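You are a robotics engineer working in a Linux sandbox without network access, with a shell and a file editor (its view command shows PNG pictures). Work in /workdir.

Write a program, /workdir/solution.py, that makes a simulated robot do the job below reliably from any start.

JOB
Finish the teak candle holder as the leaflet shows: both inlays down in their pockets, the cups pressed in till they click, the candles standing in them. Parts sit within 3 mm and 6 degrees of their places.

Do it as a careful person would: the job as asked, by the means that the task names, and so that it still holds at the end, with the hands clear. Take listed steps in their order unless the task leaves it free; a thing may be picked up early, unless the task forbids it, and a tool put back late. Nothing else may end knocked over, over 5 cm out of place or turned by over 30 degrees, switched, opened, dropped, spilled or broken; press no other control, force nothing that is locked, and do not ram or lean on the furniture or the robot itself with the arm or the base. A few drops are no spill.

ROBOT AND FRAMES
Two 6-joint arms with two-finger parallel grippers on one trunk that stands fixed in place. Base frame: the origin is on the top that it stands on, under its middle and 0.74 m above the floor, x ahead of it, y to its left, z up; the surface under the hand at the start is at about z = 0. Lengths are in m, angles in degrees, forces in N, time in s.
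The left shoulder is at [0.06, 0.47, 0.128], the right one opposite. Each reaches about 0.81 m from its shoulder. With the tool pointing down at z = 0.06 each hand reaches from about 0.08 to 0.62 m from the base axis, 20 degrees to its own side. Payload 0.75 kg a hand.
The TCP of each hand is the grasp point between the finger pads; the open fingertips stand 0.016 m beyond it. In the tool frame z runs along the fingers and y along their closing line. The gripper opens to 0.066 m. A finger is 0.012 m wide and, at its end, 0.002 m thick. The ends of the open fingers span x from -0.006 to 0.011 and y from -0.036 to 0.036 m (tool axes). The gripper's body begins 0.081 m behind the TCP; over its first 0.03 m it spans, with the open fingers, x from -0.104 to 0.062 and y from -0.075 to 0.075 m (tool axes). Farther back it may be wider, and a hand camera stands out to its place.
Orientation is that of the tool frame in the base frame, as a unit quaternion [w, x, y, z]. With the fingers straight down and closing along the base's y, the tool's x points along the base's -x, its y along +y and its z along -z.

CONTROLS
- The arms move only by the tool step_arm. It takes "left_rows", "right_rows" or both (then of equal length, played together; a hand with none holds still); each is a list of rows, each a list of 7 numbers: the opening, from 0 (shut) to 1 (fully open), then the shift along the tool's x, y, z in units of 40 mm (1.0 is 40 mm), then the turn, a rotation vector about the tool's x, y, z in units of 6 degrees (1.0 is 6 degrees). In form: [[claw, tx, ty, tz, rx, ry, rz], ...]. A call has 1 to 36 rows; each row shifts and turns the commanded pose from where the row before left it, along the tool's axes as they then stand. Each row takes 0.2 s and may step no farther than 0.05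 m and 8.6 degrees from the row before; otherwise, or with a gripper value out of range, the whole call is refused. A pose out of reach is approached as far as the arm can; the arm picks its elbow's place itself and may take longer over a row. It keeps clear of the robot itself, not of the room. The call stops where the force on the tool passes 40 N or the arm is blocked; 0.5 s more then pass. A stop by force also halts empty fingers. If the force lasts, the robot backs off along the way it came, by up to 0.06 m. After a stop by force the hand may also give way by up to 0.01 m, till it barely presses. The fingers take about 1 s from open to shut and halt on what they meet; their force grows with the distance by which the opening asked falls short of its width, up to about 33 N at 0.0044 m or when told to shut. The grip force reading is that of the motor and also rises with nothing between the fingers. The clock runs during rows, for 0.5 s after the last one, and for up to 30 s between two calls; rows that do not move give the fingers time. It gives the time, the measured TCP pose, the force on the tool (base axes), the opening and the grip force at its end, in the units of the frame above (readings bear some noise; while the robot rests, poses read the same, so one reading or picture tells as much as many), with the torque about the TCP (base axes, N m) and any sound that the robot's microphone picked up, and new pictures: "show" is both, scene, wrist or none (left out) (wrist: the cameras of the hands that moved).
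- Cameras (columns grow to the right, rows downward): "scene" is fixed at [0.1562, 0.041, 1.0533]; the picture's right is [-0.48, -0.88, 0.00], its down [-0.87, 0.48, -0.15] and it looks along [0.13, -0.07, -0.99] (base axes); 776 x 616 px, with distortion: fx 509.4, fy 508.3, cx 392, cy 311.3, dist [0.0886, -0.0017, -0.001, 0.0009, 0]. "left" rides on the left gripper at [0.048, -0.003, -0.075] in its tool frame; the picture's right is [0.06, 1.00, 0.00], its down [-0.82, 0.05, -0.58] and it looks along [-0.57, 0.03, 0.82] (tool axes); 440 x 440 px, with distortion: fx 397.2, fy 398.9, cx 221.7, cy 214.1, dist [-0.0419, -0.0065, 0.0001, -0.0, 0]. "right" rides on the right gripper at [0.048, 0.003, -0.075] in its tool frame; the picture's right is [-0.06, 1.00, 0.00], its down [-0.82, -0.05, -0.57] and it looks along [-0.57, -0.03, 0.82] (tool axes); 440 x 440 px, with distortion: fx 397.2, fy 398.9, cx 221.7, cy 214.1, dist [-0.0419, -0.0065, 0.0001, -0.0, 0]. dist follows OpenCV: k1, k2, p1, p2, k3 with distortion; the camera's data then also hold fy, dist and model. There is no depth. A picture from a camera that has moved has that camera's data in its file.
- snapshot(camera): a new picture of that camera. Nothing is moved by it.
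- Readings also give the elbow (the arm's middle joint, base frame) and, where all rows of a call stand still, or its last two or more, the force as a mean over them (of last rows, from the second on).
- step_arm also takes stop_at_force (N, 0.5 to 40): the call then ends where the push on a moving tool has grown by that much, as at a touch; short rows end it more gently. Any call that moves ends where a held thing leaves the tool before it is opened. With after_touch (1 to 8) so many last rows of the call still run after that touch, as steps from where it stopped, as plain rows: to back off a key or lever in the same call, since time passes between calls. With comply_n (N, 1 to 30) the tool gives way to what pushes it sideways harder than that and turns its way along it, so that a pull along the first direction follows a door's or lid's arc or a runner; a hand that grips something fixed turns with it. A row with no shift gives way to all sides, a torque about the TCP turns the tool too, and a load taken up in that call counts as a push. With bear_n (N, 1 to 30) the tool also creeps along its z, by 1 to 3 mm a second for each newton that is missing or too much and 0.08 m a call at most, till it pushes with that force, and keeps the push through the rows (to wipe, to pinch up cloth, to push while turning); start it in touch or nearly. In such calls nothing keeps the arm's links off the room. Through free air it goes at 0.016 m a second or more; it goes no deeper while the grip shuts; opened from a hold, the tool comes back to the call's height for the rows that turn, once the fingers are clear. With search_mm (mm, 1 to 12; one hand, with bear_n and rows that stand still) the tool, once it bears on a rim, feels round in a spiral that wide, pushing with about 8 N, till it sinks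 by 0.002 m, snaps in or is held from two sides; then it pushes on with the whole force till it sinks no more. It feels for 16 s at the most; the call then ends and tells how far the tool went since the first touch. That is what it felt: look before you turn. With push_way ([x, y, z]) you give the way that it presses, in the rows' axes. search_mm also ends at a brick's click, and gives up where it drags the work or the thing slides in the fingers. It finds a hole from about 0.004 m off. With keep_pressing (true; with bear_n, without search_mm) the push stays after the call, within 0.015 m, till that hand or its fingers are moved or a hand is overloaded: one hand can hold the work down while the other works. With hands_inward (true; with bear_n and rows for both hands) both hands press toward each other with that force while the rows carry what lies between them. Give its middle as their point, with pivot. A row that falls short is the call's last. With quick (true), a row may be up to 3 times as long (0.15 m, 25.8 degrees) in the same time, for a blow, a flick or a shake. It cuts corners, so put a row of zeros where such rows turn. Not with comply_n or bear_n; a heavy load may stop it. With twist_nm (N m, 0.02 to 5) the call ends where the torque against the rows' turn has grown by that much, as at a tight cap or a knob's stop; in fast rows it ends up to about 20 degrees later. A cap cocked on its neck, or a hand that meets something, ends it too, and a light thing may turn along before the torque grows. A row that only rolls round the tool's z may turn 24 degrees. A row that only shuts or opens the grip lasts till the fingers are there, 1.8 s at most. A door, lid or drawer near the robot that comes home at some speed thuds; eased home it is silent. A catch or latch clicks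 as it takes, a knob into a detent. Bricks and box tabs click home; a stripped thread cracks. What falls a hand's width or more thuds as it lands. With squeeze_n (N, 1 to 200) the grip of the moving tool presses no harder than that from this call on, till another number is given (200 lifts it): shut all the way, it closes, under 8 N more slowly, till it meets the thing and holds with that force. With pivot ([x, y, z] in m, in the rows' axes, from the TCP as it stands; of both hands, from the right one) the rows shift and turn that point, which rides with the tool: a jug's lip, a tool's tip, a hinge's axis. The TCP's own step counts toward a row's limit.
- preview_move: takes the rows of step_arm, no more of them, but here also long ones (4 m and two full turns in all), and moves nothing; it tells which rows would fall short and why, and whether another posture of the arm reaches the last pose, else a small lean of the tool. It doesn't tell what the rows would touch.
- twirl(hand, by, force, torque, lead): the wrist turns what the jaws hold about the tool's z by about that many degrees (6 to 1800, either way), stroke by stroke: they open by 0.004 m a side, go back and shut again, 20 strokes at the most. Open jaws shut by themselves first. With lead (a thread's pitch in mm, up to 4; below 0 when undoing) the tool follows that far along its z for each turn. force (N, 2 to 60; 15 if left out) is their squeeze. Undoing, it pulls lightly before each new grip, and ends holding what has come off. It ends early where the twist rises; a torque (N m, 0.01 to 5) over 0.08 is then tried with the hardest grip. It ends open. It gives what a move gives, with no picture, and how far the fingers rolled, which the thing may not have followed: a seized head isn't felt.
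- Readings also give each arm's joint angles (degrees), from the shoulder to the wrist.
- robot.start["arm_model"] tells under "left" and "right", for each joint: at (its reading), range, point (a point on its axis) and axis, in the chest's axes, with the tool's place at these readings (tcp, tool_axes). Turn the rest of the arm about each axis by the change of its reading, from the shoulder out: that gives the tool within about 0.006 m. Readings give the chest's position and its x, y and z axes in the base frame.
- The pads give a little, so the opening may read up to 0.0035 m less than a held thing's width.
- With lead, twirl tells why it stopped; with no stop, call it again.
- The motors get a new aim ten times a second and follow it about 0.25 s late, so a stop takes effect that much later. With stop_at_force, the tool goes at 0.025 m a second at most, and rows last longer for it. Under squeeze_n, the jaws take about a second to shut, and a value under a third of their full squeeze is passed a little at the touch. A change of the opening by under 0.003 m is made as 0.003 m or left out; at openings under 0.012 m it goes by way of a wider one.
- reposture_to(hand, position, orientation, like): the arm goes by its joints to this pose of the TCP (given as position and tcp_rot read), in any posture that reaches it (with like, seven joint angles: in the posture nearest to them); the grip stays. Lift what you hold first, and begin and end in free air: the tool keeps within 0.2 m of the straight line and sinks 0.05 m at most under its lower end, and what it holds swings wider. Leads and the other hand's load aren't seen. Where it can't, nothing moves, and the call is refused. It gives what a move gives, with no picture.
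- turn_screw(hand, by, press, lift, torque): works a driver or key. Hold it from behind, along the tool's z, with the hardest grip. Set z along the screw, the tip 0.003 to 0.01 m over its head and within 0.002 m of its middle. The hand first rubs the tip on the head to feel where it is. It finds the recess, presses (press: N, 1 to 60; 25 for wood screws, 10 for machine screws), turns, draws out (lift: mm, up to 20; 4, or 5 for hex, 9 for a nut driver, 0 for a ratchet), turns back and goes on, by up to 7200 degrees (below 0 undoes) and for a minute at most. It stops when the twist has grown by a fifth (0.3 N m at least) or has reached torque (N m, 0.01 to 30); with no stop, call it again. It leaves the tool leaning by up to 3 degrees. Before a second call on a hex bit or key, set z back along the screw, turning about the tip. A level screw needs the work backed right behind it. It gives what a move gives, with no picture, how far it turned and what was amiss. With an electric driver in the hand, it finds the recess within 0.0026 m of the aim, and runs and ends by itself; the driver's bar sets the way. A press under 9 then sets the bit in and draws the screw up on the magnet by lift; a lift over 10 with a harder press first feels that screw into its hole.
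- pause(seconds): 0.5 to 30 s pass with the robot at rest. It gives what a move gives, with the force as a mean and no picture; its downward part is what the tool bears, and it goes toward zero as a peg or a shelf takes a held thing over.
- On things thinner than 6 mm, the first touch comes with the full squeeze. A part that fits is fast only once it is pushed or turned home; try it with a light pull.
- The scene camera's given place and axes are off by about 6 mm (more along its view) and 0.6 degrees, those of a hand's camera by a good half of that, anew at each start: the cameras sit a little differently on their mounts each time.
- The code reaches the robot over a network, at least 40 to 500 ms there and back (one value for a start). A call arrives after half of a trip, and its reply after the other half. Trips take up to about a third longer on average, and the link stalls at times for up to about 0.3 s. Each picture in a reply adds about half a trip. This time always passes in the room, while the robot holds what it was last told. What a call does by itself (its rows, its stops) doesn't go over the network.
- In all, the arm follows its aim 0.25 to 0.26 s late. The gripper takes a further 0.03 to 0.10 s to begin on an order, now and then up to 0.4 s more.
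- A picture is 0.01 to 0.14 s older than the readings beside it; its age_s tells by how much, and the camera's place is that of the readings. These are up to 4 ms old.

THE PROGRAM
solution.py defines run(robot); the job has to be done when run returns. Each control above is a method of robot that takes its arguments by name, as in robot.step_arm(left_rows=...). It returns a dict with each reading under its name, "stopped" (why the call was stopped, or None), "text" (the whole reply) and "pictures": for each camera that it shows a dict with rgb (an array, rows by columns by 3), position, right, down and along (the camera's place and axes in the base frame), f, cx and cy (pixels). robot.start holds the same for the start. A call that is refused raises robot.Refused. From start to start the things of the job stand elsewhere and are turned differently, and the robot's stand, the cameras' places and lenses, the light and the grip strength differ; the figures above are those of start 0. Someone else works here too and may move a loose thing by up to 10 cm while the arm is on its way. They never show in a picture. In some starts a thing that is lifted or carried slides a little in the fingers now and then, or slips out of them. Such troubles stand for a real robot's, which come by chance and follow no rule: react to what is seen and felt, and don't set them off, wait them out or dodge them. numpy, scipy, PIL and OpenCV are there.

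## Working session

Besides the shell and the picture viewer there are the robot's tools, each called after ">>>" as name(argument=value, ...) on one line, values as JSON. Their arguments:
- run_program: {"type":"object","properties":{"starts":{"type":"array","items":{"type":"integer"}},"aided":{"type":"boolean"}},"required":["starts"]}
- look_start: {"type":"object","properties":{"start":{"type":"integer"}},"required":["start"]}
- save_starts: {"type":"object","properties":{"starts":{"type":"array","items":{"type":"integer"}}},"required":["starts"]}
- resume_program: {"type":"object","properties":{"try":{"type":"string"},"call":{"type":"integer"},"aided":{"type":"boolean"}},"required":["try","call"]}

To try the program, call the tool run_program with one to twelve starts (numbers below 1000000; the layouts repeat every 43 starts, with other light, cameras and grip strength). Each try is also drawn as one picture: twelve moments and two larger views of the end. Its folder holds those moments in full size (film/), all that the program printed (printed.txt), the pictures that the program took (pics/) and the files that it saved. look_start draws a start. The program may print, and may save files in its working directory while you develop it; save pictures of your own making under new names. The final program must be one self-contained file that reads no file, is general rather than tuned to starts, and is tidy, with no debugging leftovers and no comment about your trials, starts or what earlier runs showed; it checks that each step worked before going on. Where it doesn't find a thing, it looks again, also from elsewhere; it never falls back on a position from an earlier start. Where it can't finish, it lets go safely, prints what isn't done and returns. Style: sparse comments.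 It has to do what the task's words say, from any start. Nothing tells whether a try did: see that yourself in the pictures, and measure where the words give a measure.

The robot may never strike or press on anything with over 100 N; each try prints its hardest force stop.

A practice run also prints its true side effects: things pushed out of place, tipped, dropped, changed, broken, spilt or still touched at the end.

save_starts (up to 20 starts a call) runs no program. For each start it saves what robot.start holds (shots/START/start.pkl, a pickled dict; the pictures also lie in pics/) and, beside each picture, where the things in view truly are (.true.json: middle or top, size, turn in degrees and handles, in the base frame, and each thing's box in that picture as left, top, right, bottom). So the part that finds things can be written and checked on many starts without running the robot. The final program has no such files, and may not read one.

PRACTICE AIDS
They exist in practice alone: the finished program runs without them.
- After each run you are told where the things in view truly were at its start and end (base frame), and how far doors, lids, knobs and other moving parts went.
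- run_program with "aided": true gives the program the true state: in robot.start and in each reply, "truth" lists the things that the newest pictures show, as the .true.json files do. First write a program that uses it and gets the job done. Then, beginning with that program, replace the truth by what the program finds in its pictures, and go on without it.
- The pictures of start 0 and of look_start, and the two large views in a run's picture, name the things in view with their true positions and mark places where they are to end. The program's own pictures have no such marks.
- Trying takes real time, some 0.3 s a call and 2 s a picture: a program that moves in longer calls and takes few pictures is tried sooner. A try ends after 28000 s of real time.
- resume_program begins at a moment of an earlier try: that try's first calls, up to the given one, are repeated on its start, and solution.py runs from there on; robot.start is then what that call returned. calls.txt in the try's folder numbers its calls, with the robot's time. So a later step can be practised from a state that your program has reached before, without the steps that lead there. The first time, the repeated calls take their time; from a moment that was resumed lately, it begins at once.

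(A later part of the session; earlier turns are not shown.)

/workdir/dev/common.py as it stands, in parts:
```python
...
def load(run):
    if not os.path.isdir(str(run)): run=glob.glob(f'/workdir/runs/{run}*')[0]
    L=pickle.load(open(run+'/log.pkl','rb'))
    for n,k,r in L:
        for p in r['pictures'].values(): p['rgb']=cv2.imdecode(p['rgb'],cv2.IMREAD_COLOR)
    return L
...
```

```bash
cd /workdir && ls -la . src dev runs && cat src/a_geometry.py
```

```text
.:
total 64
drwxr-xr-x  8 agent agent  4096 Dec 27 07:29 .
drwxr-xr-x 22 root  root   4096 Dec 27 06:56 ..
drwxr-xr-x  2 agent agent  4096 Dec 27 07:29 dev
drwxr-xr-x  2 agent agent  4096 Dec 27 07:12 pics
drwxr-xr-x 11 agent agent  4096 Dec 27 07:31 runs
drwxr-xr-x 62 agent agent  4096 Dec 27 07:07 shots
-rw-r--r--  1 agent agent 23087 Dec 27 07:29 solution.py
drwxr-xr-x  2 agent agent  4096 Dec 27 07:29 src
drwxr-xr-x  3 agent agent  4096 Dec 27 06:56 start0
-rw-r--r--  1 agent agent   779 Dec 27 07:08 summ.py

dev:
total 88
drwxr-xr-x 2 agent agent 4096 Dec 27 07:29 .
drwxr-xr-x 8 agent agent 4096 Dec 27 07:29 ..
-rw-r--r-- 1 agent agent  614 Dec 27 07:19 an2.py
-rw-r--r-- 1 agent agent 1668 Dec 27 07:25 an3.py
-rw-r--r-- 1 agent agent 1048 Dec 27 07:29 common.py
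-rw-r--r-- 1 agent agent 1291 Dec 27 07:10 e1.py
-rw-r--r-- 1 agent agent 1437 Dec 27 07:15 e2.py
-rw-r--r-- 1 agent agent 2344 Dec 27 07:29 e3.py
-rw-r--r-- 1 agent agent 1933 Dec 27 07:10 explib.py
-rw-r--r-- 1 agent agent  543 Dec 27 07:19 kin0.py
-rw-r--r-- 1 agent agent  731 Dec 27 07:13 meas1.py
-rw-r--r-- 1 agent agent 3769 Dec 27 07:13 meas2.py
-rw-r--r-- 1 agent agent 1877 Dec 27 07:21 meas3.py
-rw-r--r-- 1 agent agent 1448 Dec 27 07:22 meas4.py
-rw-r--r-- 1 agent agent 2338 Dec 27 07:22 meas5.py
-rw-r--r-- 1 agent agent 1195 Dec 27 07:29 mock0.py
-rw-r--r-- 1 agent agent  967 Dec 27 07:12 sheet.py
-rw-r--r-- 1 agent agent 1152 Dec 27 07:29 shim.py
-rw-r--r-- 1 agent agent  595 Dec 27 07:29 truthlib.py
-rw-r--r-- 1 agent agent 2400 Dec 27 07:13 v0.py
-rw-r--r-- 1 agent agent 2090 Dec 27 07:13 views0.pkl
-rw-r--r-- 1 agent agent  935 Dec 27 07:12 zoom.py

runs:
total 44
drwxr-xr-x 11 agent agent 4096 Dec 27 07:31 .
drwxr-xr-x  8 agent agent 4096 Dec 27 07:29 ..
drwxr-xr-x  3 agent agent 4096 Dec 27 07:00 002_start1
drwxr-xr-x  4 agent agent 4096 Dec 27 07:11 005_start0
drwxr-xr-x  4 agent agent 4096 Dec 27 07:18 006_start0
drwxr-xr-x  4 agent agent 4096 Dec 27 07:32 007_start12
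drwxr-xr-x  4 agent agent 4096 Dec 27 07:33 007_start20
drwxr-xr-x  4 agent agent 4096 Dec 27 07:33 007_start28
drwxr-xr-x  4 agent agent 4096 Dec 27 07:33 007_start3
drwxr-xr-x  4 agent agent 4096 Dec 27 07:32 007_start31
drwxr-xr-x  4 agent agent 4096 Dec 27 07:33 007_start42

src:
total 28
drwxr-xr-x 2 agent agent  4096 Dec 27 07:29 .
drwxr-xr-x 8 agent agent  4096 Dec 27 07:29 ..
-rw-r--r-- 1 agent agent  7680 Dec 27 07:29 a_geometry.py
-rw-r--r-- 1 agent agent 11316 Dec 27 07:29 c_arm.py
"""Assembles the teak candle holder: two inlays, three cups, three candles.

The arms' readings are too rough for the fits, so every pick and insertion is steered by fitting edge
models of the parts and of the slab to the hand cameras' pictures. Lengths are in m, angles in radians.
"""
import itertools

import cv2
import numpy as np
from scipy.spatial.transform import Rotation

MM = 1e-3
DEG = np.pi / 180
UP = np.array([0.0, 0.0, 1.0])
BOARD_Z = 9 * MM
SLAB_Z = 99 * MM
inv = np.linalg.inv
norm = np.linalg.norm


class Trouble(Exception):
    """A step did not work; the caller looks again and tries anew."""


# ---------------------------------------------------------------- frames

def turn(axis, angle):
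    """Turns about x, y or z as 4 x 4 frames, for one angle or an array of them."""
    angle = np.asarray(angle, float)
    i, j = {'x': (1, 2), 'y': (2, 0), 'z': (0, 1)}[axis]
    frames = np.tile(np.eye(4), angle.shape + (1, 1))
    frames[..., i, i] = frames[..., j, j] = np.cos(angle)
    frames[..., j, i] = np.sin(angle)
    frames[..., i, j] = -np.sin(angle)
    return frames


def shift(x=0.0, y=0.0, z=0.0):
    offset = np.stack(np.broadcast_arrays(x, y, z), -1)
    frames = np.tile(np.eye(4), offset.shape[:-1] + (1, 1))
    frames[..., :3, 3] = offset
    return frames


def frame(rotation, position):
    result = shift(*position)
    result[:3, :3] = rotation
    return result


def to_frame(step):
    return frame(Rotation.from_rotvec(step[3:]).as_matrix(), step[:3])


def to_step(pose):
    return np.r_[pose[:3, 3], Rotation.from_matrix(pose[:3, :3]).as_rotvec()]


def carry(pose, points):
    return points @ np.swapaxes(pose[..., :3, :3], -1, -2) + (
        pose[..., None, :3, 3] if pose.ndim > 2 else pose[:3, 3])


def unit(vectors):
    return vectors / np.maximum(norm(vectors, axis=-1, keepdims=True), 1e-12)


def heading(pose):
    return np.arctan2(pose[1, 0], pose[0, 0])


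def lean(pose):
    return np.arccos(np.clip(pose[2, 2], -1, 1))


def grid(*axes):
    return [a.ravel() for a in np.meshgrid(*axes, indexing='ij')]


def facing(azimuth, tilt):
    """Tool axes with the camera looking along azimuth and the fingers leaning that way by tilt."""
    return turn('z', azimuth) @ turn('y', np.pi - np.asarray(tilt))


# ---------------------------------------------------------------- shapes

def segment(a, b, count):
    a, b = np.asarray(a, float), np.asarray(b, float)
    points = a + (b - a) * ((np.arange(count) + 0.7) / (count + 0.4))[:, None]
    return np.hstack([points, np.tile(unit(b - a), (count, 1))])


def outline(corners, z, spacing):
    corners = np.c_[corners, np.full(len(corners), z)]
    return np.vstack([segment(a, b, int(norm(b - a) / spacing) + 1)
                      for a, b in zip(corners, np.roll(corners, -1, 0))])


def ring(radius, z, count, x=0.0):
    a = np.arange(count) * 2 * np.pi / count
    return np.c_[x + radius * np.cos(a), radius * np.sin(a), np.full(count, z), -np.sin(a), np.cos(a), 0 * a]


def butterfly(end, waist, length):
    return np.array([(-end, -length), (end, -length), (waist, 0), (end, length), (-end, length), (-waist, 0)])


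def box_distance(points, half):
    d = np.abs(points) - half
    return norm(np.maximum(d, 0), axis=-1) + np.minimum(d.max(-1), 0)


class Round:
    """A turned part standing on its origin. Edges are rows of point and tangent."""

    def __init__(self, profile, rings, bore=None):
        self.radii, self.levels = np.array(profile, float).T * MM
        self.rings = np.vstack([ring(r * MM, z * MM, count) for r, z, count in rings])
        self.bore = None if bore is None else np.array(bore, float).T * MM
        self.height = self.levels[-1]
        self.middle = np.array([0, 0, self.height / 2])
        self.span = np.hypot(self.radii.max(), self.height / 2)
        self.hull = np.vstack([ring(r, z, 16)[:, :3] for r, z in zip(self.radii, self.levels)])
        z = np.linspace(9 * MM, self.height - 9 * MM, int(self.height / 0.011))
        self.balls = np.c_[0 * z, 0 * z, z, np.interp(z, self.levels, self.radii)]

    def distance(self, points):
        r, z = np.hypot(points[..., 0], points[..., 1]), points[..., 2]
        side, end = r - np.interp(z, self.levels, self.radii), np.abs(z - self.height / 2) - self.height / 2
        d = np.hypot(np.maximum(side, 0), np.maximum(end, 0)) + np.minimum(np.maximum(side, end), 0)
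        if self.bore is not None:
            d = np.maximum(d, np.minimum(np.interp(z, self.bore[1], self.bore[0]) - r, z - self.bore[1, 0]))
        return d

    def edges(self, eye):
        found = [self.rings]
        toward, away = np.arctan2(eye[1], eye[0]), max(np.hypot(eye[0], eye[1]), 1e-6)
        for r0, r1, z0, z1 in zip(self.radii, self.radii[1:], self.levels, self.levels[1:]):
            if z1 - z0 < 5 * MM:
                continue
            cosine = (r0 + (r1 - r0) * (eye[2] - z0) / (z1 - z0)) / away
            if abs(cosine) < 0.95:
                for a in toward + np.array([1, -1]) * np.arccos(cosine):
                    c, s = np.cos(a), np.sin(a)
                    found.append(segment((r0 * c, r0 * s, z0), (r1 * c, r1 * s, z1), int((z1 - z0) / 0.002)))
        return np.vstack(found)


class Inlay:
    height = 24 * MM
    corners = butterfly(12, 5, 24) * MM
    middle = np.array([0, 0, height / 2])
    span = 30 * MM
    hull = np.vstack([np.c_[corners, np.zeros(6)], np.c_[corners, np.full(6, height)]])
    balls = np.array([(0, y, 12, 13) for y in (-13, 0, 13)]) * MM

    def __init__(self):
        self.lines = np.vstack([outline(self.corners, 0, 2.5 * MM), outline(self.corners, self.height, 2 * MM)]
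                               + [segment((x, y, 0), (x, y, self.height), 9) for x, y in self.corners])

    def distance(self, points):
        x, y = np.abs(points[..., 0]), np.abs(points[..., 1])
        d = np.stack([0.96 * (x - np.interp(y, [0, 24 * MM], [5 * MM, 12 * MM])), y - 24 * MM,
                      np.abs(points[..., 2] - self.height / 2) - self.height / 2], -1)
        return norm(np.maximum(d, 0), axis=-1) + np.minimum(d.max(-1), 0)

    def edges(self, eye):
        return self.lines


class Block:
    """A box that hangs below its origin."""

    def __init__(self, *size):
        self.half = np.array(size) * MM / 2
        self.middle = np.array([0, 0, -self.half[2]])
        self.span = norm(self.half)
        self.hull = self.middle + self.half * np.array(list(itertools.product((-1, 1), repeat=3)))

    def distance(self, points):
        return box_distance(points - self.middle, self.half)


def candle(length):
    return Round([(11, 0), (11, length - 32), (9.3, length - 12), (3.5, length)], [(11, 0, 36)])


HOLES = np.array([-96, 0, 96]) * MM
POCKETS = np.array([-48, 48]) * MM
HOLE_RADIUS = 14.1 * MM
POCKET = butterfly(12.55, 5.4, 24.6) * MM
POCKET_DEPTH = 10 * MM
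SPIGOT = 18 * MM
CUP_FLOOR = 7 * MM
SLAB = Block(270, 90, 90)
RACK = Block(190, 54, 24)
INLAY = Inlay()
CUP = Round([(13.5, 0), (13.5, 17.99), (18, 18), (18, 20.2), (13.5, 22.1), (13.5, 35), (14.6, 37)],
            [(13.5, 0, 30), (18, 18, 30), (18, 20.2, 44), (13.5, 22.1, 30), (14.6, 37, 44), (12.55, 37, 44)],
            bore=[(11.4, 7), (11.4, 31.5), (12.55, 37)])
CANDLES = {'short candle': candle(110), 'middling candle': candle(140), 'tall candle': candle(170)}
SHAPES = {'inlay': INLAY, 'cup': CUP, **CANDLES}


class Thing:
    def __init__(self, name, shape, pose):
        self.name, self.shape, self.pose = name, shape, pose

    @property
    def centre(self):
        return carry(self.pose, self.shape.middle)

    def distance(self, points):
        return self.shape.distance(carry(inv(self.pose), points))
```

```bash
cd /workdir && cat src/c_arm.py && cat dev/e3.py && cat dev/shim.py dev/common.py dev/truthlib.py
```

```text
# ---------------------------------------------------------------- arms

FULL_OPENING = 66 * MM
TIP = shift(2.5 * MM, 0, 16 * MM)
# Balls (x, y, z, radius) that cover one finger, y counted from its pad, and the rest of the hand.
FINGER_BALLS = np.array([
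    (-2, 1, 15.5, 1), (7, 1, 15.5, 1), (-3, 3.5, 6, 3), (8, 3.5, 6, 3), (-6, 7, -6, 5), (10.5, 7, -6, 5),
    (-10, 12, -20, 8), (13, 12, -20, 8), (-19, 18, -42, 12), (0, 18, -42, 12), (21, 18, -42, 12),
    (-12, 19, -64, 13), (12, 19, -64, 13)]) * MM
HAND_BALLS = np.array(
    [(x, y, -88, 15) for x in (-9, 9) for y in range(-66, 67, 22)]
    + [(x, y, z, r) for x, z, r in ((-102, -117, 21), (-78, -127, 17)) for y in (-14, 14)]
    + [(52, 0, -85, 13), (32, 0, -88, 8), (-13, 0, -116, 30), (-30, 0, -97, 12), (-55, 0, -127, 14),
       (0, 0, -155, 36), (0, 0, -200, 42)]) * MM
JOINT_LOW = np.array([-110, -95, 24, -120, 12, -168]) * DEG
JOINT_HIGH = np.array([110, 66, 165, 120, 121, 168]) * DEG
STICTION = np.array([0.30, 0.65, 0.5, 0.2, 0.2, 0.3]) * DEG
STIFFNESS = np.array([45.0, 260.0, 220.0, 10.0, 37.0, 10.0])


def hand_balls(opening):
    finger = FINGER_BALLS + [0, opening / 2, 0, 0]
    return np.vstack([finger, finger * [1, -1, 1, 1], HAND_BALLS])


class Arm:
    """Kinematics and motion of one arm. Joint angles and poses are the true ones as far as they are known."""

    def __init__(self, robot, side):
        self.robot, self.side = robot, side
        model = robot.start['arm_model'][side]
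        points = np.array(model['point'])
        self.shoulder = points[1] + robot.start['chest position']
        self.upper, self.fore = norm(points[3] - points[1]), norm(points[5] - points[3])
        self.hand = norm(model['tcp'] - points[5])
        self.crank = np.arcsin(60 * MM / self.upper)
        self.error = np.zeros(9)
        self.reply = robot.start
        self.command = self.read_pose()
        self.sag, self.lead = np.zeros(6), np.zeros(6)
        self.claw = 1.0
        self.held = None
        self.in_hand = None

    def tool(self, q):
        """Tool frames and elbow points."""
        az, lift, bend, roll, pitch, spin = np.moveaxis(q, -1, 0)
        elbow = shift(*self.shoulder) @ turn('z', az) @ turn('y', lift + self.crank) @ shift(z=self.upper)
        wrist = elbow @ turn('y', bend - self.crank) @ shift(z=self.fore)
        return wrist @ turn('z', roll) @ turn('y', pitch) @ turn('z', spin) @ shift(z=self.hand), elbow[..., :3, 3]

    def solve(self, poses):
        w = poses[..., :3, 3] - self.hand * poses[..., :3, 2] - self.shoulder
        az, out = np.arctan2(w[..., 1], w[..., 0]), np.hypot(w[..., 0], w[..., 1])
        cosine = (out ** 2 + w[..., 2] ** 2 - self.upper ** 2 - self.fore ** 2) / (2 * self.upper * self.fore)
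        bend = np.arccos(np.clip(cosine, -1, 1))
        lift = np.arctan2(out, w[..., 2]) - np.arctan2(self.fore * np.sin(bend), self.upper + self.fore * np.cos(bend))
        m = turn('y', -lift - bend) @ turn('z', -az) @ poses
        return np.stack([az, lift - self.crank, bend + self.crank, np.arctan2(m[..., 1, 2], m[..., 0, 2]),
                         np.arccos(np.clip(m[..., 2, 2], -1, 1)), np.arctan2(m[..., 2, 1], -m[..., 2, 0])], -1)

    def joints_for(self, poses):
        return self.solve(shift(*-self.error[6:]) @ poses)

    def pose_at(self, q):
        return shift(*self.error[6:]) @ self.tool(q)[0]

    def jacobian(self, q):
        poses = self.tool(q + 1e-5 * np.vstack([np.zeros(6), np.eye(6)]))[0]
        turns = Rotation.from_matrix(poses[1:, :3, :3] @ poses[0, :3, :3].T).as_rotvec()
        return np.hstack([poses[1:, :3, 3] - poses[0, :3, 3], turns]).T / 1e-5

    def reading(self, name):
        return self.reply[f'{self.side}_{name}']

    def read_pose(self):
        w, x, y, z = self.reading('tcp_rot')
        return frame(Rotation.from_quat([x, y, z, w]).as_matrix(), self.reading('position'))

    @property
    def q(self):
        return self.solve(self.read_pose()) + self.error[:6]

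    @property
    def pose(self):
        return self.pose_at(self.q)

    @property
    def opening(self):
        return self.reading('opening')

    def send(self, commands, look=False, **options):
        """Plays commanded poses, one a row."""
        rows = []
        for command in commands:
            step = to_step(inv(self.command) @ command)
            parts = int(max(norm(step[:3]) / 0.048, norm(step[3:]) / (8.4 * DEG))) + 1
            start = self.command
            for k in range(1, parts + 1):
                goal = start @ to_frame(step * k / parts)
                part = to_step(inv(self.command) @ goal)
                rows.append([float(v) for v in (self.claw, *part[:3] / 0.04, *part[3:] / (6 * DEG))])
                self.command = goal
        for first in range(0, len(rows), 36):
            if look and first + 36 >= len(rows):
                options['show'] = 'wrist'
            self.reply = self.robot.step_arm(**{f'{self.side}_rows': rows[first:first + 36]}, **options)
            if self.reply['stopped']:
                self.command = self.tool(self.solve(self.read_pose()) + self.sag)[0]
                self.lead = np.zeros(6)
                raise Trouble(f"{self.side} arm stopped: {self.reply['stopped']}")

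    def follow(self, path, look=False, free=True, extra=()):
        """Goes through the joint angles, leading each joint by its stiction so that it does arrive."""
        start = last = self.q
        commands = []
        for q in path:
            moving = np.abs(q - last) > 0.03 * DEG
            self.lead = np.where(moving, np.sign(q - last) * STICTION, self.lead)
            last = np.where(moving, q, last)
            commands.append(q - self.error[:6] + self.sag + self.lead)
        commands += [commands[-1] + more for more in extra]
        self.send(self.tool(np.array(commands))[0], look)
        if free:
            moved = np.abs(self.q - start) > 0.25 * DEG
            self.sag = self.sag + np.where(moved, 0.7, 0.3) * np.clip(path[-1] - self.q, -1.2 * DEG, 1.2 * DEG)

    def line(self, goal, pace=0.015):
        start = self.pose
        step = to_step(inv(start) @ goal)
        count = int(max(norm(step[:3]) / pace, norm(step[3:]) / (5 * DEG))) + 1
        shares = np.r_[np.arange(1, count + 1) / (count + 0.4), 1] if count > 1 else [1.0]
        return self.joints_for(np.array([start @ to_frame(step * s) for s in shares]))

    def glide(self, goal, pace=0.015, **options):
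        self.follow(self.line(goal, pace), **options)

    def travel(self, corners, look=False):
        """Follows straight joint moves between the corners, easing in and out."""
        fine = np.vstack([np.linspace(a, b, 60) for a, b in zip(corners, corners[1:])])
        poses = self.tool(fine)[0]
        turns = Rotation.from_matrix(np.swapaxes(poses[:-1, :3, :3], 1, 2) @ poses[1:, :3, :3]).magnitude()
        effort = np.max([norm(np.diff(poses[:, :3, 3], axis=0), axis=1) / 0.036, turns / (7.8 * DEG),
                         np.abs(np.diff(fine, axis=0)).max(1) / (11 * DEG)], axis=0)
        clock = np.r_[0, np.cumsum(effort + 1e-9)]
        count = int(clock[-1]) + 3
        speeds = np.minimum(1, np.minimum(np.arange(1, count + 1) / 2, np.arange(count, 0, -1) ** 1.5 / 5))
        times = np.cumsum(speeds) / speeds.sum() * clock[-1]
        self.follow(np.stack([np.interp(times, clock, joint) for joint in fine.T], 1), look)

    def grip(self, opening, look=False):
        self.claw = float(np.clip(opening / FULL_OPENING, 0, 1))
        self.send([self.command], look)


def segment_distance(points, a, b):
    along = b - a
    share = np.clip(((points - a) * along).sum(-1) / (along * along).sum(-1), 0, 1)
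    return norm(points - a - share[..., None] * along, axis=-1)


def room_distance(points):
    """Distance to the top, the space of the leaflet behind the board, the side wall and the camera mast."""
    x, y, z = np.moveaxis(points, -1, 0)
    leaflet = np.maximum(0.86 * (0.545 - x) + 0.51 * z, np.minimum(z - 0.275, 0.74 - x))
    return np.min([z - BOARD_Z, leaflet, y + 0.64, np.hypot(x, y) - 0.05], axis=0)


def clearance(arm, q, things, balls, body=False):
    """Least distance from the balls on the tool (and from the arm, with body) to everything else."""
    poses, elbows = arm.tool(q)
    poses = shift(*arm.error[6:]) @ poses
    points, radii = carry(poses, balls[:, :3]), balls[:, 3]
    least = np.full(len(q), 1.0)
    if body:
        own = np.minimum(segment_distance(points, arm.shoulder, elbows[:, None]) - 0.045,
                         segment_distance(points, arm.shoulder, arm.shoulder * [1, 1, 0]) - 0.075)
        foot = np.maximum(norm(points[..., :2] - arm.shoulder[:2], axis=-1) - 0.115, points[..., 2] - 0.03)
        least = (np.minimum(own, foot) - radii).min(1)
        wrists = poses[:, :3, 3] - arm.hand * poses[:, :3, 2]
        forearm = wrists[:, None] + (elbows - wrists)[:, None] * np.linspace(0.15, 1, 6)[:, None]
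        points, radii = np.concatenate([points, forearm], 1), np.r_[radii, np.full(6, 0.04)]
    least = np.minimum(least, (room_distance(points) - radii).min(1))
    for thing in things:
        near = norm(points - thing.centre, axis=-1) < thing.shape.span + radii + 0.04
        if near.any():
            gaps = np.ones(near.shape)
            gaps[near] = thing.distance(points[near])
            least = np.minimum(least, (gaps - radii).min(1))
    return least


def in_range(q):
    return ((q > JOINT_LOW) & (q < JOINT_HIGH)).all(-1)


def find_route(arm, goal, things, rng):
    """Corners of a clear joint path to the goal: straight if possible, else by way of random postures."""
    start = arm.q
    balls = hand_balls(max(arm.opening, arm.claw * FULL_OPENING))
    if arm.held is not None:
        load = arm.held.shape.balls
        balls = np.vstack([balls, np.c_[carry(arm.in_hand, load[:, :3]), load[:, 3] + 4 * MM]])
    weights = np.array([0.5, 0.5, 0.35, 0.15, 0.2, 0.1])
    ends = np.array([start, goal])
    tight = clearance(arm, ends, things, balls, True) - 2 * MM

    def length(a, b):
        return norm((a - b) * weights, axis=-1)

    def clear(a, b):
        q = np.linspace(a, b, int(length(a, b) / 0.008) + 2)
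        needed = np.minimum(0.028, (tight + 0.2 * length(q[:, None], ends)).min(1))
        return all((clearance(arm, q[k::3], things, balls, True) >= needed[k::3]).all()
                   for k in range(min(3, len(q))))

    if clear(start, goal):
        return [start, goal]
    for spread in (0.15, 0.3, 0.5):
        trees = []
        for end in ends:
            pose = arm.pose_at(end)
            backs, ups = grid([0, 0.03, 0.06], [0, 0.03, 0.06, 0.1, 0.15, 0.2])
            near = arm.joints_for(shift(z=ups) @ pose @ shift(z=-backs))
            near = np.vstack([near, near[rng.integers(len(near), size=30)] + rng.normal(0, spread, (30, 6))])
            near = np.clip(near, np.minimum(JOINT_LOW, end), np.maximum(JOINT_HIGH, end))
            trees.append([q for q in near if clear(end, q)])
        pairs = sorted(itertools.product(*trees),
                       key=lambda p: length(start, p[0]) + length(p[0], p[1]) + length(p[1], goal))
        for a, b in pairs[:400]:
            if clear(a, b):
                return [start, a, b, goal]
    raise Trouble(f'no clear way for the {arm.side} arm')

NOTE=[]
def run(robot):
    rng=np.random.default_rng(0)
    arms={s:Arm(robot,s) for s in ('left','right')}
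    things=true_things(robot.start['truth'])
    def go(arm,pose,look=True):
        q=arm.joints_for(pose)
        if not in_range(q) or clearance(arm,q[None],things,hand_balls(.066),True)[0]<.012: return False
        try: arm.travel(find_route(arm,q,things,rng),look)
        except Trouble as e: print(e); return False
        return True
    def best(arm,poses,cost):
        q=arm.joints_for(poses); ok=in_range(q)&(clearance(arm,q,things,hand_balls(.066),True)>.016)
        if not ok.any(): return None
        return poses[np.argmin(np.where(ok,cost+.05*np.abs(q-arm.q).sum(1),99))]
    L,R=arms['left'],arms['right']
    go(R,shift(.25,-.47,.27)@facing(0,0),False)
    for x,y,a in ((.2,.33,0),(.22,.12,-30),(.3,.1,-90)): go(L,shift(x,y,.27)@facing(a*DEG,-12*DEG))
    go(L,shift(.25,.47,.27)@facing(0,0),False)
    for x,y,a in ((.25,-.3,0),(.22,-.1,30)): go(R,shift(x,y,.27)@facing(a*DEG,-12*DEG))
    slab=[t for t in things if t.name=='slab'][0]
    az,ti=grid(np.arange(0,360,15)*DEG,np.array([0,15,30])*DEG)
    for arm in (R,L):
        for t in things:
            if t.name=='rack': continue
            if t.name=='slab': ps=[carry(t.pose,np.array([x,0,.03])) for x in (-.096,0,.096)]
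            else:
                if (t.centre[1]>0)!=(arm is L): continue
                ps=[carry(t.pose,np.array([0,0,t.shape.height-.02])) if 'candle' in t.name else t.centre]
            for p in ps:
                P=best(arm,shift(*p)@facing(az,ti)@shift(z=-.055),ti+rng.uniform(0,.3,len(az)))
                if P is not None and go(arm,P) and getattr(t,'tilt',0)>10:
                    P=best(arm,shift(*p)@facing(az,0*ti+40*DEG)@shift(z=-.055),rng.uniform(0,.6,len(az)))
                    if P is not None: go(arm,P)
        if arm is R:
            P=best(arm,shift(*slab.pose[:3,3]+[0,0,.06])@facing(az,ti),ti)
            if P is not None and go(arm,P,False):
                for k in range(12):
                    G=shift(*rng.normal(0,.0015,3))@arm.pose; G[2,3]-=.002*(k%2*2-1)
                    arm.glide(G); e=to_step(inv(G)@arm.pose); NOTE.append(e)
                print('fine',(np.std(NOTE,0)*[1e3,1e3,1e3,57,57,57]).round(2))
        go(arm,shift(.25,.47 if arm is L else -.47,.27)@facing(0,0),False)


# ======== dev shim
import pickle as _pk, traceback as _tb, time as _time
class _Rec:
    def __init__(s, robot):
        s._r = robot; s.start = robot.start; s.Refused = robot.Refused; s.log = []; s._keep('start', {}, robot.start)
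    def _keep(s, name, kw, r):
        c = dict(r); c.pop('text', None) if name == 'start' else None
        c['pictures'] = {k: {**p, 'rgb': cv2.imencode('.png', np.ascontiguousarray(p['rgb']))[1]} for k, p in r.get('pictures', {}).items()}
        s.log.append((name, kw, c))
    def __getattr__(s, name):
        def f(**kw):
            r = getattr(s._r, name)(**kw); s._keep(name, kw, r); return r
        return f
_run = run
def run(robot):
    rec = _Rec(robot); t0 = _time.time(); c0 = _time.process_time()
    globals()['REC'] = rec
    try:
        _run(rec)
    except Exception:
        _tb.print_exc(); print(_tb.format_exc()); raise
    finally:
        _pk.dump(rec.log, open('log.pkl', 'wb'))
        if 'NOTE' in globals(): _pk.dump(NOTE, open('note.pkl', 'wb'))
        print('wall %.0f cpu %.0f pics %d' % (_time.time() - t0, _time.process_time() - c0, sum(len(e[2]['pictures']) for e in rec.log)))
import sys,glob,pickle,json,os
import numpy as np, cv2
np.set_printoptions(precision=2,suppress=True,linewidth=200)
def source(files=None): return ''.join(open(f).read() for f in (files or sorted(glob.glob('/workdir/src/*.py'))))
def load(run):
    if not os.path.isdir(str(run)): run=glob.glob(f'/workdir/runs/{run}*')[0]
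    L=pickle.load(open(run+'/log.pkl','rb'))
    for n,k,r in L:
        for p in r['pictures'].values(): p['rgb']=cv2.imdecode(p['rgb'],cv2.IMREAD_COLOR)
    return L
class Fake:
    class Refused(Exception): pass
    def __init__(s,start): s.start=start
def shot(i): return pickle.load(open(f'/workdir/shots/{i}/start.pkl','rb'))
def truth(i):
    T={}
    for j in (i,i+43):
      if j==i or len(T)<11 and j<60:
        for c in ('scene','left','right'):
            for t in json.load(open(f'/workdir/shots/{j}/pics/000_{c}.true.json'))['things']:
                if not any(k[0]==t['name'] and np.abs(np.subtract(k[1],t['centre'])).max()<.004 for k in T): T[(t['name'],tuple(t['centre']))]=t
    return list(T.values())

def true_things(T):
    out=[]
    for t in T:
        c=np.array(t['centre']); n=t['name']; y=t['yaw']*DEG
        if n=='teak slab': out.append(Thing('slab',SLAB,shift(c[0],c[1],SLAB_Z)@turn('z',y)))
        elif 'board' in n: out.append(Thing('rack',RACK,shift(c[0],c[1],.033)@turn('z',y)@shift(.27)))
        elif 'leaflet' in n: pass
        else:
            name={'butterfly inlay':'inlay','brass candle cup':'cup'}.get(n,n); sh=SHAPES[name]
            th=Thing(name,sh,shift(*c)@turn('z',y)@turn('y',t['tilt']*DEG)@shift(*-sh.middle)); th.tilt=t['tilt']; out.append(th)
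    return out
```

```bash
cd /workdir && cat dev/v0.py dev/meas2.py dev/sheet.py dev/zoom.py && ls runs/007_start3 runs/007_start3/pics && cat runs/007_start3/printed.txt && python3 -c "
import sys; sys.path.insert(0,'dev')
from common import *
L=load('007_start3')
for n,k,r in L[:4]:
    print(n,list(k),list(r['pictures']),r.get('t'))
print(L[2][2]['text'])
print(L[2][2]['truth'])
print({k:v for k,v in L[2][2]['pictures']['left'].items() if k!='rgb'})
"
```

```text
import numpy as np, cv2, pickle
from scipy.spatial.transform import Rotation as Rot
from scipy.optimize import least_squares
def T(R=None,p=(0,0,0)):
    M=np.eye(4); 
    if R is not None: M[:3,:3]=R
    M[:3,3]=p; return M
def rz(d): return Rot.from_euler('z',d,degrees=True).as_matrix()
def expm(v): return T(Rot.from_rotvec(v[3:]).as_matrix(),v[:3])
def app(M,X): return X@M[:3,:3].T+M[:3,3]
inv=np.linalg.inv
def quatR(q): return Rot.from_quat([q[1],q[2],q[3],q[0]]).as_matrix()
class Cam:
    def __init__(s,p):
        s.rgb=p['rgb']; s.f=np.array([p['f'],p.get('fy',p['f'])]); s.c=np.array([p['cx'],p['cy']]); s.d=np.array(p.get('dist',[0]*5),float)
        R=np.array([p['right'],p['down'],p['along']],float).T
        u,_,vt=np.linalg.svd(R); s.T=T(u@vt,p['position'])
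        s.h,s.w=s.rgb.shape[:2]
    def proj(s,X):
        z=np.maximum(X[...,2],1e-3); x=X[...,0]/z; y=X[...,1]/z
        r2=np.minimum(x*x+y*y,2); k1,k2,p1,p2,k3=s.d
        g=1+r2*(k1+r2*(k2+r2*k3))
        return np.stack([x*g+2*p1*x*y+p2*(r2+2*x*x),y*g+p1*(r2+2*y*y)+2*p2*x*y],-1)*s.f+s.c
    def ray(s,uv):
        K=np.array([[s.f[0],0,s.c[0]],[0,s.f[1],s.c[1]],[0,0,1]])
        n=cv2.undistortPoints(np.asarray(uv,float).reshape(-1,1,2),K,s.d).reshape(-1,2)
        return np.c_[n,np.ones(len(n))]
def samp(img,uv):
    uv=uv.astype(np.float32)
    sh=uv.shape[:-1]
    o=cv2.remap(img,uv.reshape(sh[0],-1,2),None,cv2.INTER_LINEAR,borderMode=cv2.BORDER_REPLICATE)
    return o.reshape(sh+img.shape[2:])
def poly(pts,n):
    pts=np.array(pts,float); X=[];N=[]
    for i in range(len(pts)):
        a,b=pts[i],pts[(i+1)%len(pts)]
        k=n[i] if hasattr(n,'__len__') else n
        t=np.linspace(.08,.92,k)[:,None]
        X.append(a+(b-a)*t); N.append(np.repeat([(b-a)/np.linalg.norm(b-a)],k,0))
    return np.vstack(X),np.vstack(N)
def circ(c,r,n):
    a=np.linspace(0,2*np.pi,n,endpoint=False)
    return np.c_[c[0]+r*np.cos(a),c[1]+r*np.sin(a),np.full(n,c[2])],np.c_[-np.sin(a),np.cos(a),0*a]
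def slab_model(g):
    r,hx,px,L,W,w,ex,ey=g
    P=[circ((x,0,0),r,40) for x in (-hx,0,hx)]
    for x in (-px,px): P.append(poly([(x-W,-L,0),(x+W,-L,0),(x+w,0,0),(x+W,L,0),(x-W,L,0),(x-w,0,0)],10))
    n=sum(len(p[0]) for p in P)
    P.append(poly([(-ex,-ey,0),(ex,-ey,0),(ex,ey,0),(-ex,ey,0)],[50,16,50,16]))
    X=np.vstack([p[0] for p in P]); Tn=np.vstack([p[1] for p in P])
    return X,Tn,np.arange(len(X))>=n
import sys; sys.path.insert(0,'dev')
from v0 import *; from zoom import *
np.set_printoptions(precision=2,suppress=True,linewidth=160)
L=pickle.load(open('runs/005_start0/log.pkl','rb'))
g=np.array([.0135,.095,.0475,.0255,.0135,.0055,.135,.045])
S=T(rz(-88),(0.333,-0.075,0.099))
def find(c,M,X,Tn,outer,rng,F,G,mask):
    uv=c.proj(app(M,X)); t=c.proj(app(M,X+1e-4*Tn))-uv
    t/=np.linalg.norm(t,axis=1)[:,None]
    nn=np.cross(Tn,[0,0,1.]); o=c.proj(app(M,X+1e-4*nn))-uv
    n=np.c_[t[:,1],-t[:,0]]; n*=np.sign((n*o).sum(1))[:,None]
    s=np.arange(-rng-1,rng+1.01,.5)
    P=uv[:,None]+n[:,None]*s[None,:,None]
    pr=np.where(outer[:,None],-samp(G,P),samp(F,P))
    d=pr[:,2:]-pr[:,:-2]; s=s[1:-1]
    k=np.clip(d.argmax(1),1,len(s)-2); i=np.arange(len(X))
    a,b,e=d[i,k-1],d[i,k],d[i,k+1]
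    off=s[k]+.5*np.clip(.5*(a-e)/(a-2*b+e-1e-9),-1,1)
    ok=(uv>4).all(1)&(uv<435).all(1)&(samp(mask,P).max(1)<.1)&(b>np.where(outer,.02,3))&(app(M,X)[:,2]>.02)
    return uv+n*off[:,None],n,ok
views=[]
for i,e in enumerate(L):
    r=e['reply']
    if i not in (5,6,7,8,9,10,11,12,13,16,26,27): continue
    c=Cam(r['pictures'][e['side']])
    im=cv2.GaussianBlur(c.rgb.astype(np.float32),(0,0),.8)
    F=im[...,0]; G=(im[...,0]-im[...,2])/(im[...,0]+im[...,2]+10)
    mask=np.zeros((440,440),np.float32)
    cv2.fillPoly(mask,[np.array([(0,185),(85,138),(100,180),(20,440),(0,440)]),np.array([(440,180),(348,122),(338,165),(430,440),(440,440)])],1)
    X,Tn,outer=slab_model(g)
    best=None
    Fb=cv2.GaussianBlur(F,(0,0),1.5); nn=np.cross(Tn,[0,0,1.])
    for dx in np.arange(-.02,.02,.001):
        for dy in np.arange(-.012,.012,.001):
            M=inv(c.T)@S@T(None,(dx,dy,0))
            u=c.proj(app(M,np.stack([X+.0015*nn,X-.0015*nn],1)[~outer])); v=samp(Fb,u)
            ok=(u>0).all((1,2))&(u<439).all((1,2))&(samp(mask,u).max(1)<.1)
            sc=((v[:,0]-v[:,1])*ok).sum()
            if best is None or sc>best[0]: best=(sc,M)
    M=best[1]
    for rng in (10,8,6,4,3,3):
        q,n,ok=find(c,M,X,Tn,outer,rng,F,G,mask); ok&=~outer
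        f=lambda v:((c.proj(app(M@expm(v),X))-q)*n).sum(1)[ok]
        v=least_squares(f,np.zeros(6),loss='cauchy',f_scale=rng/4,x_scale=.01).x
        M=M@expm(v)
    views.append([i,c,M,F,G,mask])
for it in range(3):
    X,Tn,outer=slab_model(g)
    obs=[find(c,M,X,Tn,outer,3,F,G,mask) for i,c,M,F,G,mask in views]
    def f(z):
        gg=g+np.r_[z[0],0,z[1:7]]; X,_,_=slab_model(gg)
        return np.concatenate([((v[1].proj(app(v[2]@expm(z[7+6*k:13+6*k]),X))-q)*n).sum(1)[ok] for k,(v,(q,n,ok)) in enumerate(zip(views,obs))])
    s=least_squares(f,np.zeros(7+6*len(views)),loss='cauchy',f_scale=.5,x_scale=.01); z=s.x
    g=g+np.r_[z[0],0,z[1:7]]
    for k,v in enumerate(views): v[2]=v[2]@expm(z[7+6*k:13+6*k])
    print(g*1000,np.median(abs(s.fun)))
ims=[]
for i,c,M,*_ in views:
    Tc=S@inv(M)
    e=L[i]; r=e['reply']; sd=e['side']
    Tt=T(quatR(r[sd+'_tcp_rot']),r[sd+'_position']); Tt2=Tc@inv(c.T)@Tt
    print(i,'cam',(Tc[:3,3]-c.T[:3,3])*1000,'rot',np.degrees(Rot.from_matrix(Tc[:3,:3]@c.T[:3,:3].T).as_rotvec()),'tcp',(Tt2[:3,3]-Tt[:3,3])*1000,r[sd+'_joint angles'])
    X,Tn,_=slab_model(g); uv=c.proj(app(M,X))
    im=np.clip(c.rgb[...,::-1]*1.6,0,255).astype(np.uint8).copy()
    for u in uv: 
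        if abs(u).max()<1000: im[np.clip(int(round(u[1])),0,439),np.clip(int(round(u[0])),0,439)]=(0,255,0)
    ims.append(im)
pickle.dump([(v[0],v[2]) for v in views],open('dev/views0.pkl','wb'))
# rectified
out=[]
for i,c,M,*_ in views:
    if i in (6,12,16,7):
        xs,ys=np.meshgrid(np.arange(-.145,.145,.0002),np.arange(.05,-.05,-.0002))
        out.append(np.clip(samp(c.rgb[...,::-1].astype(np.float32),c.proj(app(M,np.dstack([xs,ys,0*xs]))))*2,0,255).astype(np.uint8)[100:400])
tile(out,cols=1)
import sys,glob,os
from PIL import Image, ImageDraw
def sheet(files,out,cols=5,size=400,gain=1.5,rot=True):
    rows=(len(files)+cols-1)//cols
    W=Image.new('RGB',(cols*size,rows*size))
    for n,f in enumerate(files):
        im=Image.open(f).convert('RGB')
        if rot and 'scene' not in f: im=im.rotate(180)
        im=im.resize((size,size*im.size[1]//im.size[0]),Image.LANCZOS).point(lambda v:min(255,v*gain))
        ImageDraw.Draw(im).text((3,3),os.path.basename(f)[:-4],fill=(255,255,0))
        W.paste(im,((n%cols)*size,(n//cols)*size))
    W.save(out)
if __name__=='__main__':
    import argparse
    a=argparse.ArgumentParser(); a.add_argument('files',nargs='+'); a.add_argument('-c',type=int,default=5); a.add_argument('-s',type=int,default=360); a.add_argument('-g',type=float,default=1.5); a.add_argument('-o',default='/workdir/pics/sheet.png'); a.add_argument('-n',action='store_true')
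    a=a.parse_args(); sheet(a.files,a.o,a.c,a.s,a.g,not a.n)
import sys,cv2,numpy as np
def zoom(f,x0,y0,x1,y1,k,gain=1.5,grid=True):
    im=cv2.imread(f) if isinstance(f,str) else f
    c=cv2.resize(im[y0:y1,x0:x1],None,fx=k,fy=k,interpolation=cv2.INTER_CUBIC)
    c=np.clip(c*float(gain),0,255).astype(np.uint8)
    if grid:
        for x in range((x0+19)//20*20,x1,20):
            X=int((x-x0+.5)*k); cv2.line(c,(X,0),(X,8),(0,255,255)); cv2.putText(c,str(x),(X-12,20),0,.35,(0,255,255))
        for y in range((y0+19)//20*20,y1,20):
            Y=int((y-y0+.5)*k); cv2.line(c,(0,Y),(8,Y),(0,255,255)); cv2.putText(c,str(y),(10,Y+4),0,.35,(0,255,255))
    return c
def tile(ims,out='/workdir/pics/z.png',cols=None):
    cols=cols or len(ims)
    h=max(i.shape[0] for i in ims); w=max(i.shape[1] for i in ims)
    W=np.zeros((h*((len(ims)+cols-1)//cols),w*cols,3),np.uint8)
    for n,i in enumerate(ims): W[n//cols*h:n//cols*h+i.shape[0],n%cols*w:n%cols*w+i.shape[1]]=i
    cv2.imwrite(out,W)
runs/007_start3:
calls.txt
film
film.png
log.pkl
note.pkl
pics
printed.txt
solution.py

runs/007_start3/pics:
000_left.json
000_left.png
000_right.json
000_right.png
000_scene.json
000_scene.png
002_left.json
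002_left.png
004_left.json
004_left.png
005_left.json
005_left.png
008_right.json
008_right.png
010_right.json
010_right.png
011_right.json
011_right.png
012_right.json
012_right.png
014_right.json
014_right.png
015_right.json
015_right.png
017_right.json
017_right.png
018_right.json
018_right.png
037_left.json
037_left.png
038_left.json
038_left.png
040_left.json
040_left.png
041_left.json
041_left.png
043_left.json
043_left.png
044_left.json
044_left.png
046_left.json
046_left.png
047_left.json
047_left.png
048_left.json
048_left.png
fine [0.89 0.57 2.31 0.27 0.11 0.07]
wall 101 cpu 5 pics 23
start [] ['scene', 'right', 'left'] 0.0
step_arm ['right_rows'] [] 3.5
step_arm ['left_rows', 'show'] ['left'] 5.9
step_arm ['left_rows', 'show'] ['left'] 8.4
t: 5.9
left_position: [0.1976, 0.3313, 0.2702]
left_tcp_rot: [-0.1, 0.001, 0.995, -0.004]
left_ft_force: [2.8, -3.9, 4.0]
left_moment: [-0.01, -0.15, 0.12]
left_opening: 0.066
left_finger_force: 0.1
left_joint angles: [37.7, -25.0, 0.0, 107.2, 7.7, 106.6, 39.1]
left_elbow: [0.002, 0.5152, 0.425]
right_position: [0.2473, -0.4711, 0.2669]
right_tcp_rot: [0.001, 0.002, 1.0, 0.01]
right_ft_force: [3.5, 1.2, 3.1]
right_moment: [-0.05, 0.04, -0.11]
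right_opening: 0.066
right_finger_force: 0.1
right_joint angles: [-1.6, -31.9, 0.0, 111.9, 1.2, 100.1, -1.3]
right_elbow: [-0.0479, -0.4672, 0.4138]
left joints allow a turn about the tool's z of: [210.0, -130.0]
chest position: [0.0001, -0.0002, 0.128]
chest axes: [[1.0, 0.0, 0.0], [0.0, 1.0, 0.0], [0.0, 0.0, 1.0]]
[{'name': 'teak slab', 'centre': [0.334, -0.049, 0.054], 'size': [0.27, 0.09, 0.09], 'yaw': -93.0, 'tilt': 0, 'foot_top_z': [0.009, 0.099]}, {'name': 'butterfly inlay', 'centre': [0.356, 0.217, 0.021], 'size': [0.024, 0.048, 0.024], 'yaw': -117.0, 'tilt': 0, 'foot_top_z': [0.009, 0.033]}, {'name': 'butterfly inlay', 'centre': [0.231, 0.235, 0.021], 'size': [0.024, 0.048, 0.024], 'yaw': -113.0, 'tilt': 0, 'foot_top_z': [0.009, 0.033]}, {'name': 'short candle', 'centre': [0.342, -0.32, 0.064], 'size': [0.022, 0.022, 0.11], 'yaw': -93.0, 'tilt': 0, 'foot_top_z': [0.009, 0.119]}, {'name': 'middling candle', 'centre': [0.34, -0.385, 0.079], 'size': [0.022, 0.022, 0.14], 'yaw': -93.0, 'tilt': 0, 'foot_top_z': [0.009, 0.149]}, {'name': 'tall candle', 'centre': [0.345, -0.255, 0.094], 'size': [0.022, 0.022, 0.17], 'yaw': -93.0, 'tilt': 0, 'foot_top_z': [0.009, 0.179]}, {'name': 'brass candle cup', 'centre': [0.427, -0.091, 0.028], 'size': [0.036, 0.034, 0.037], 'yaw': 124.0, 'tilt': 0, 'foot_top_z': [0.009, 0.046]}, {'name': 'brass candle cup', 'centre': [0.438, 0.017, 0.028], 'size': [0.036, 0.034, 0.037], 'yaw': -133.0, 'tilt': 0, 'foot_top_z': [0.009, 0.046]}, {'name': 'brass candle cup', 'centre': [0.384, 0.336, 0.028], 'size': [0.036, 0.034, 0.037], 'yaw': 3.0, 'tilt': 0, 'foot_top_z': [0.009, 0.046]}]
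{'position': array([0.17, 0.33, 0.35]), 'right': array([-0.06,  1.  ,  0.  ]), 'down': array([0.92, 0.05, 0.4 ]), 'along': array([ 0.4 ,  0.02, -0.92]), 'f': 397.2, 'cx': 221.7, 'cy': 214.1, 'fy': 398.9, 'dist': array([-0.04, -0.01,  0.  , -0.  ,  0.  ]), 'model': 'radial', 'age_s': 0.045}
```

```bash
cd /workdir && python3 dev/sheet.py $(ls runs/007_start3/pics/*left*.png runs/007_start3/pics/*right*.png | sort) -c 6 -s 300
```

```text
(no output)
```

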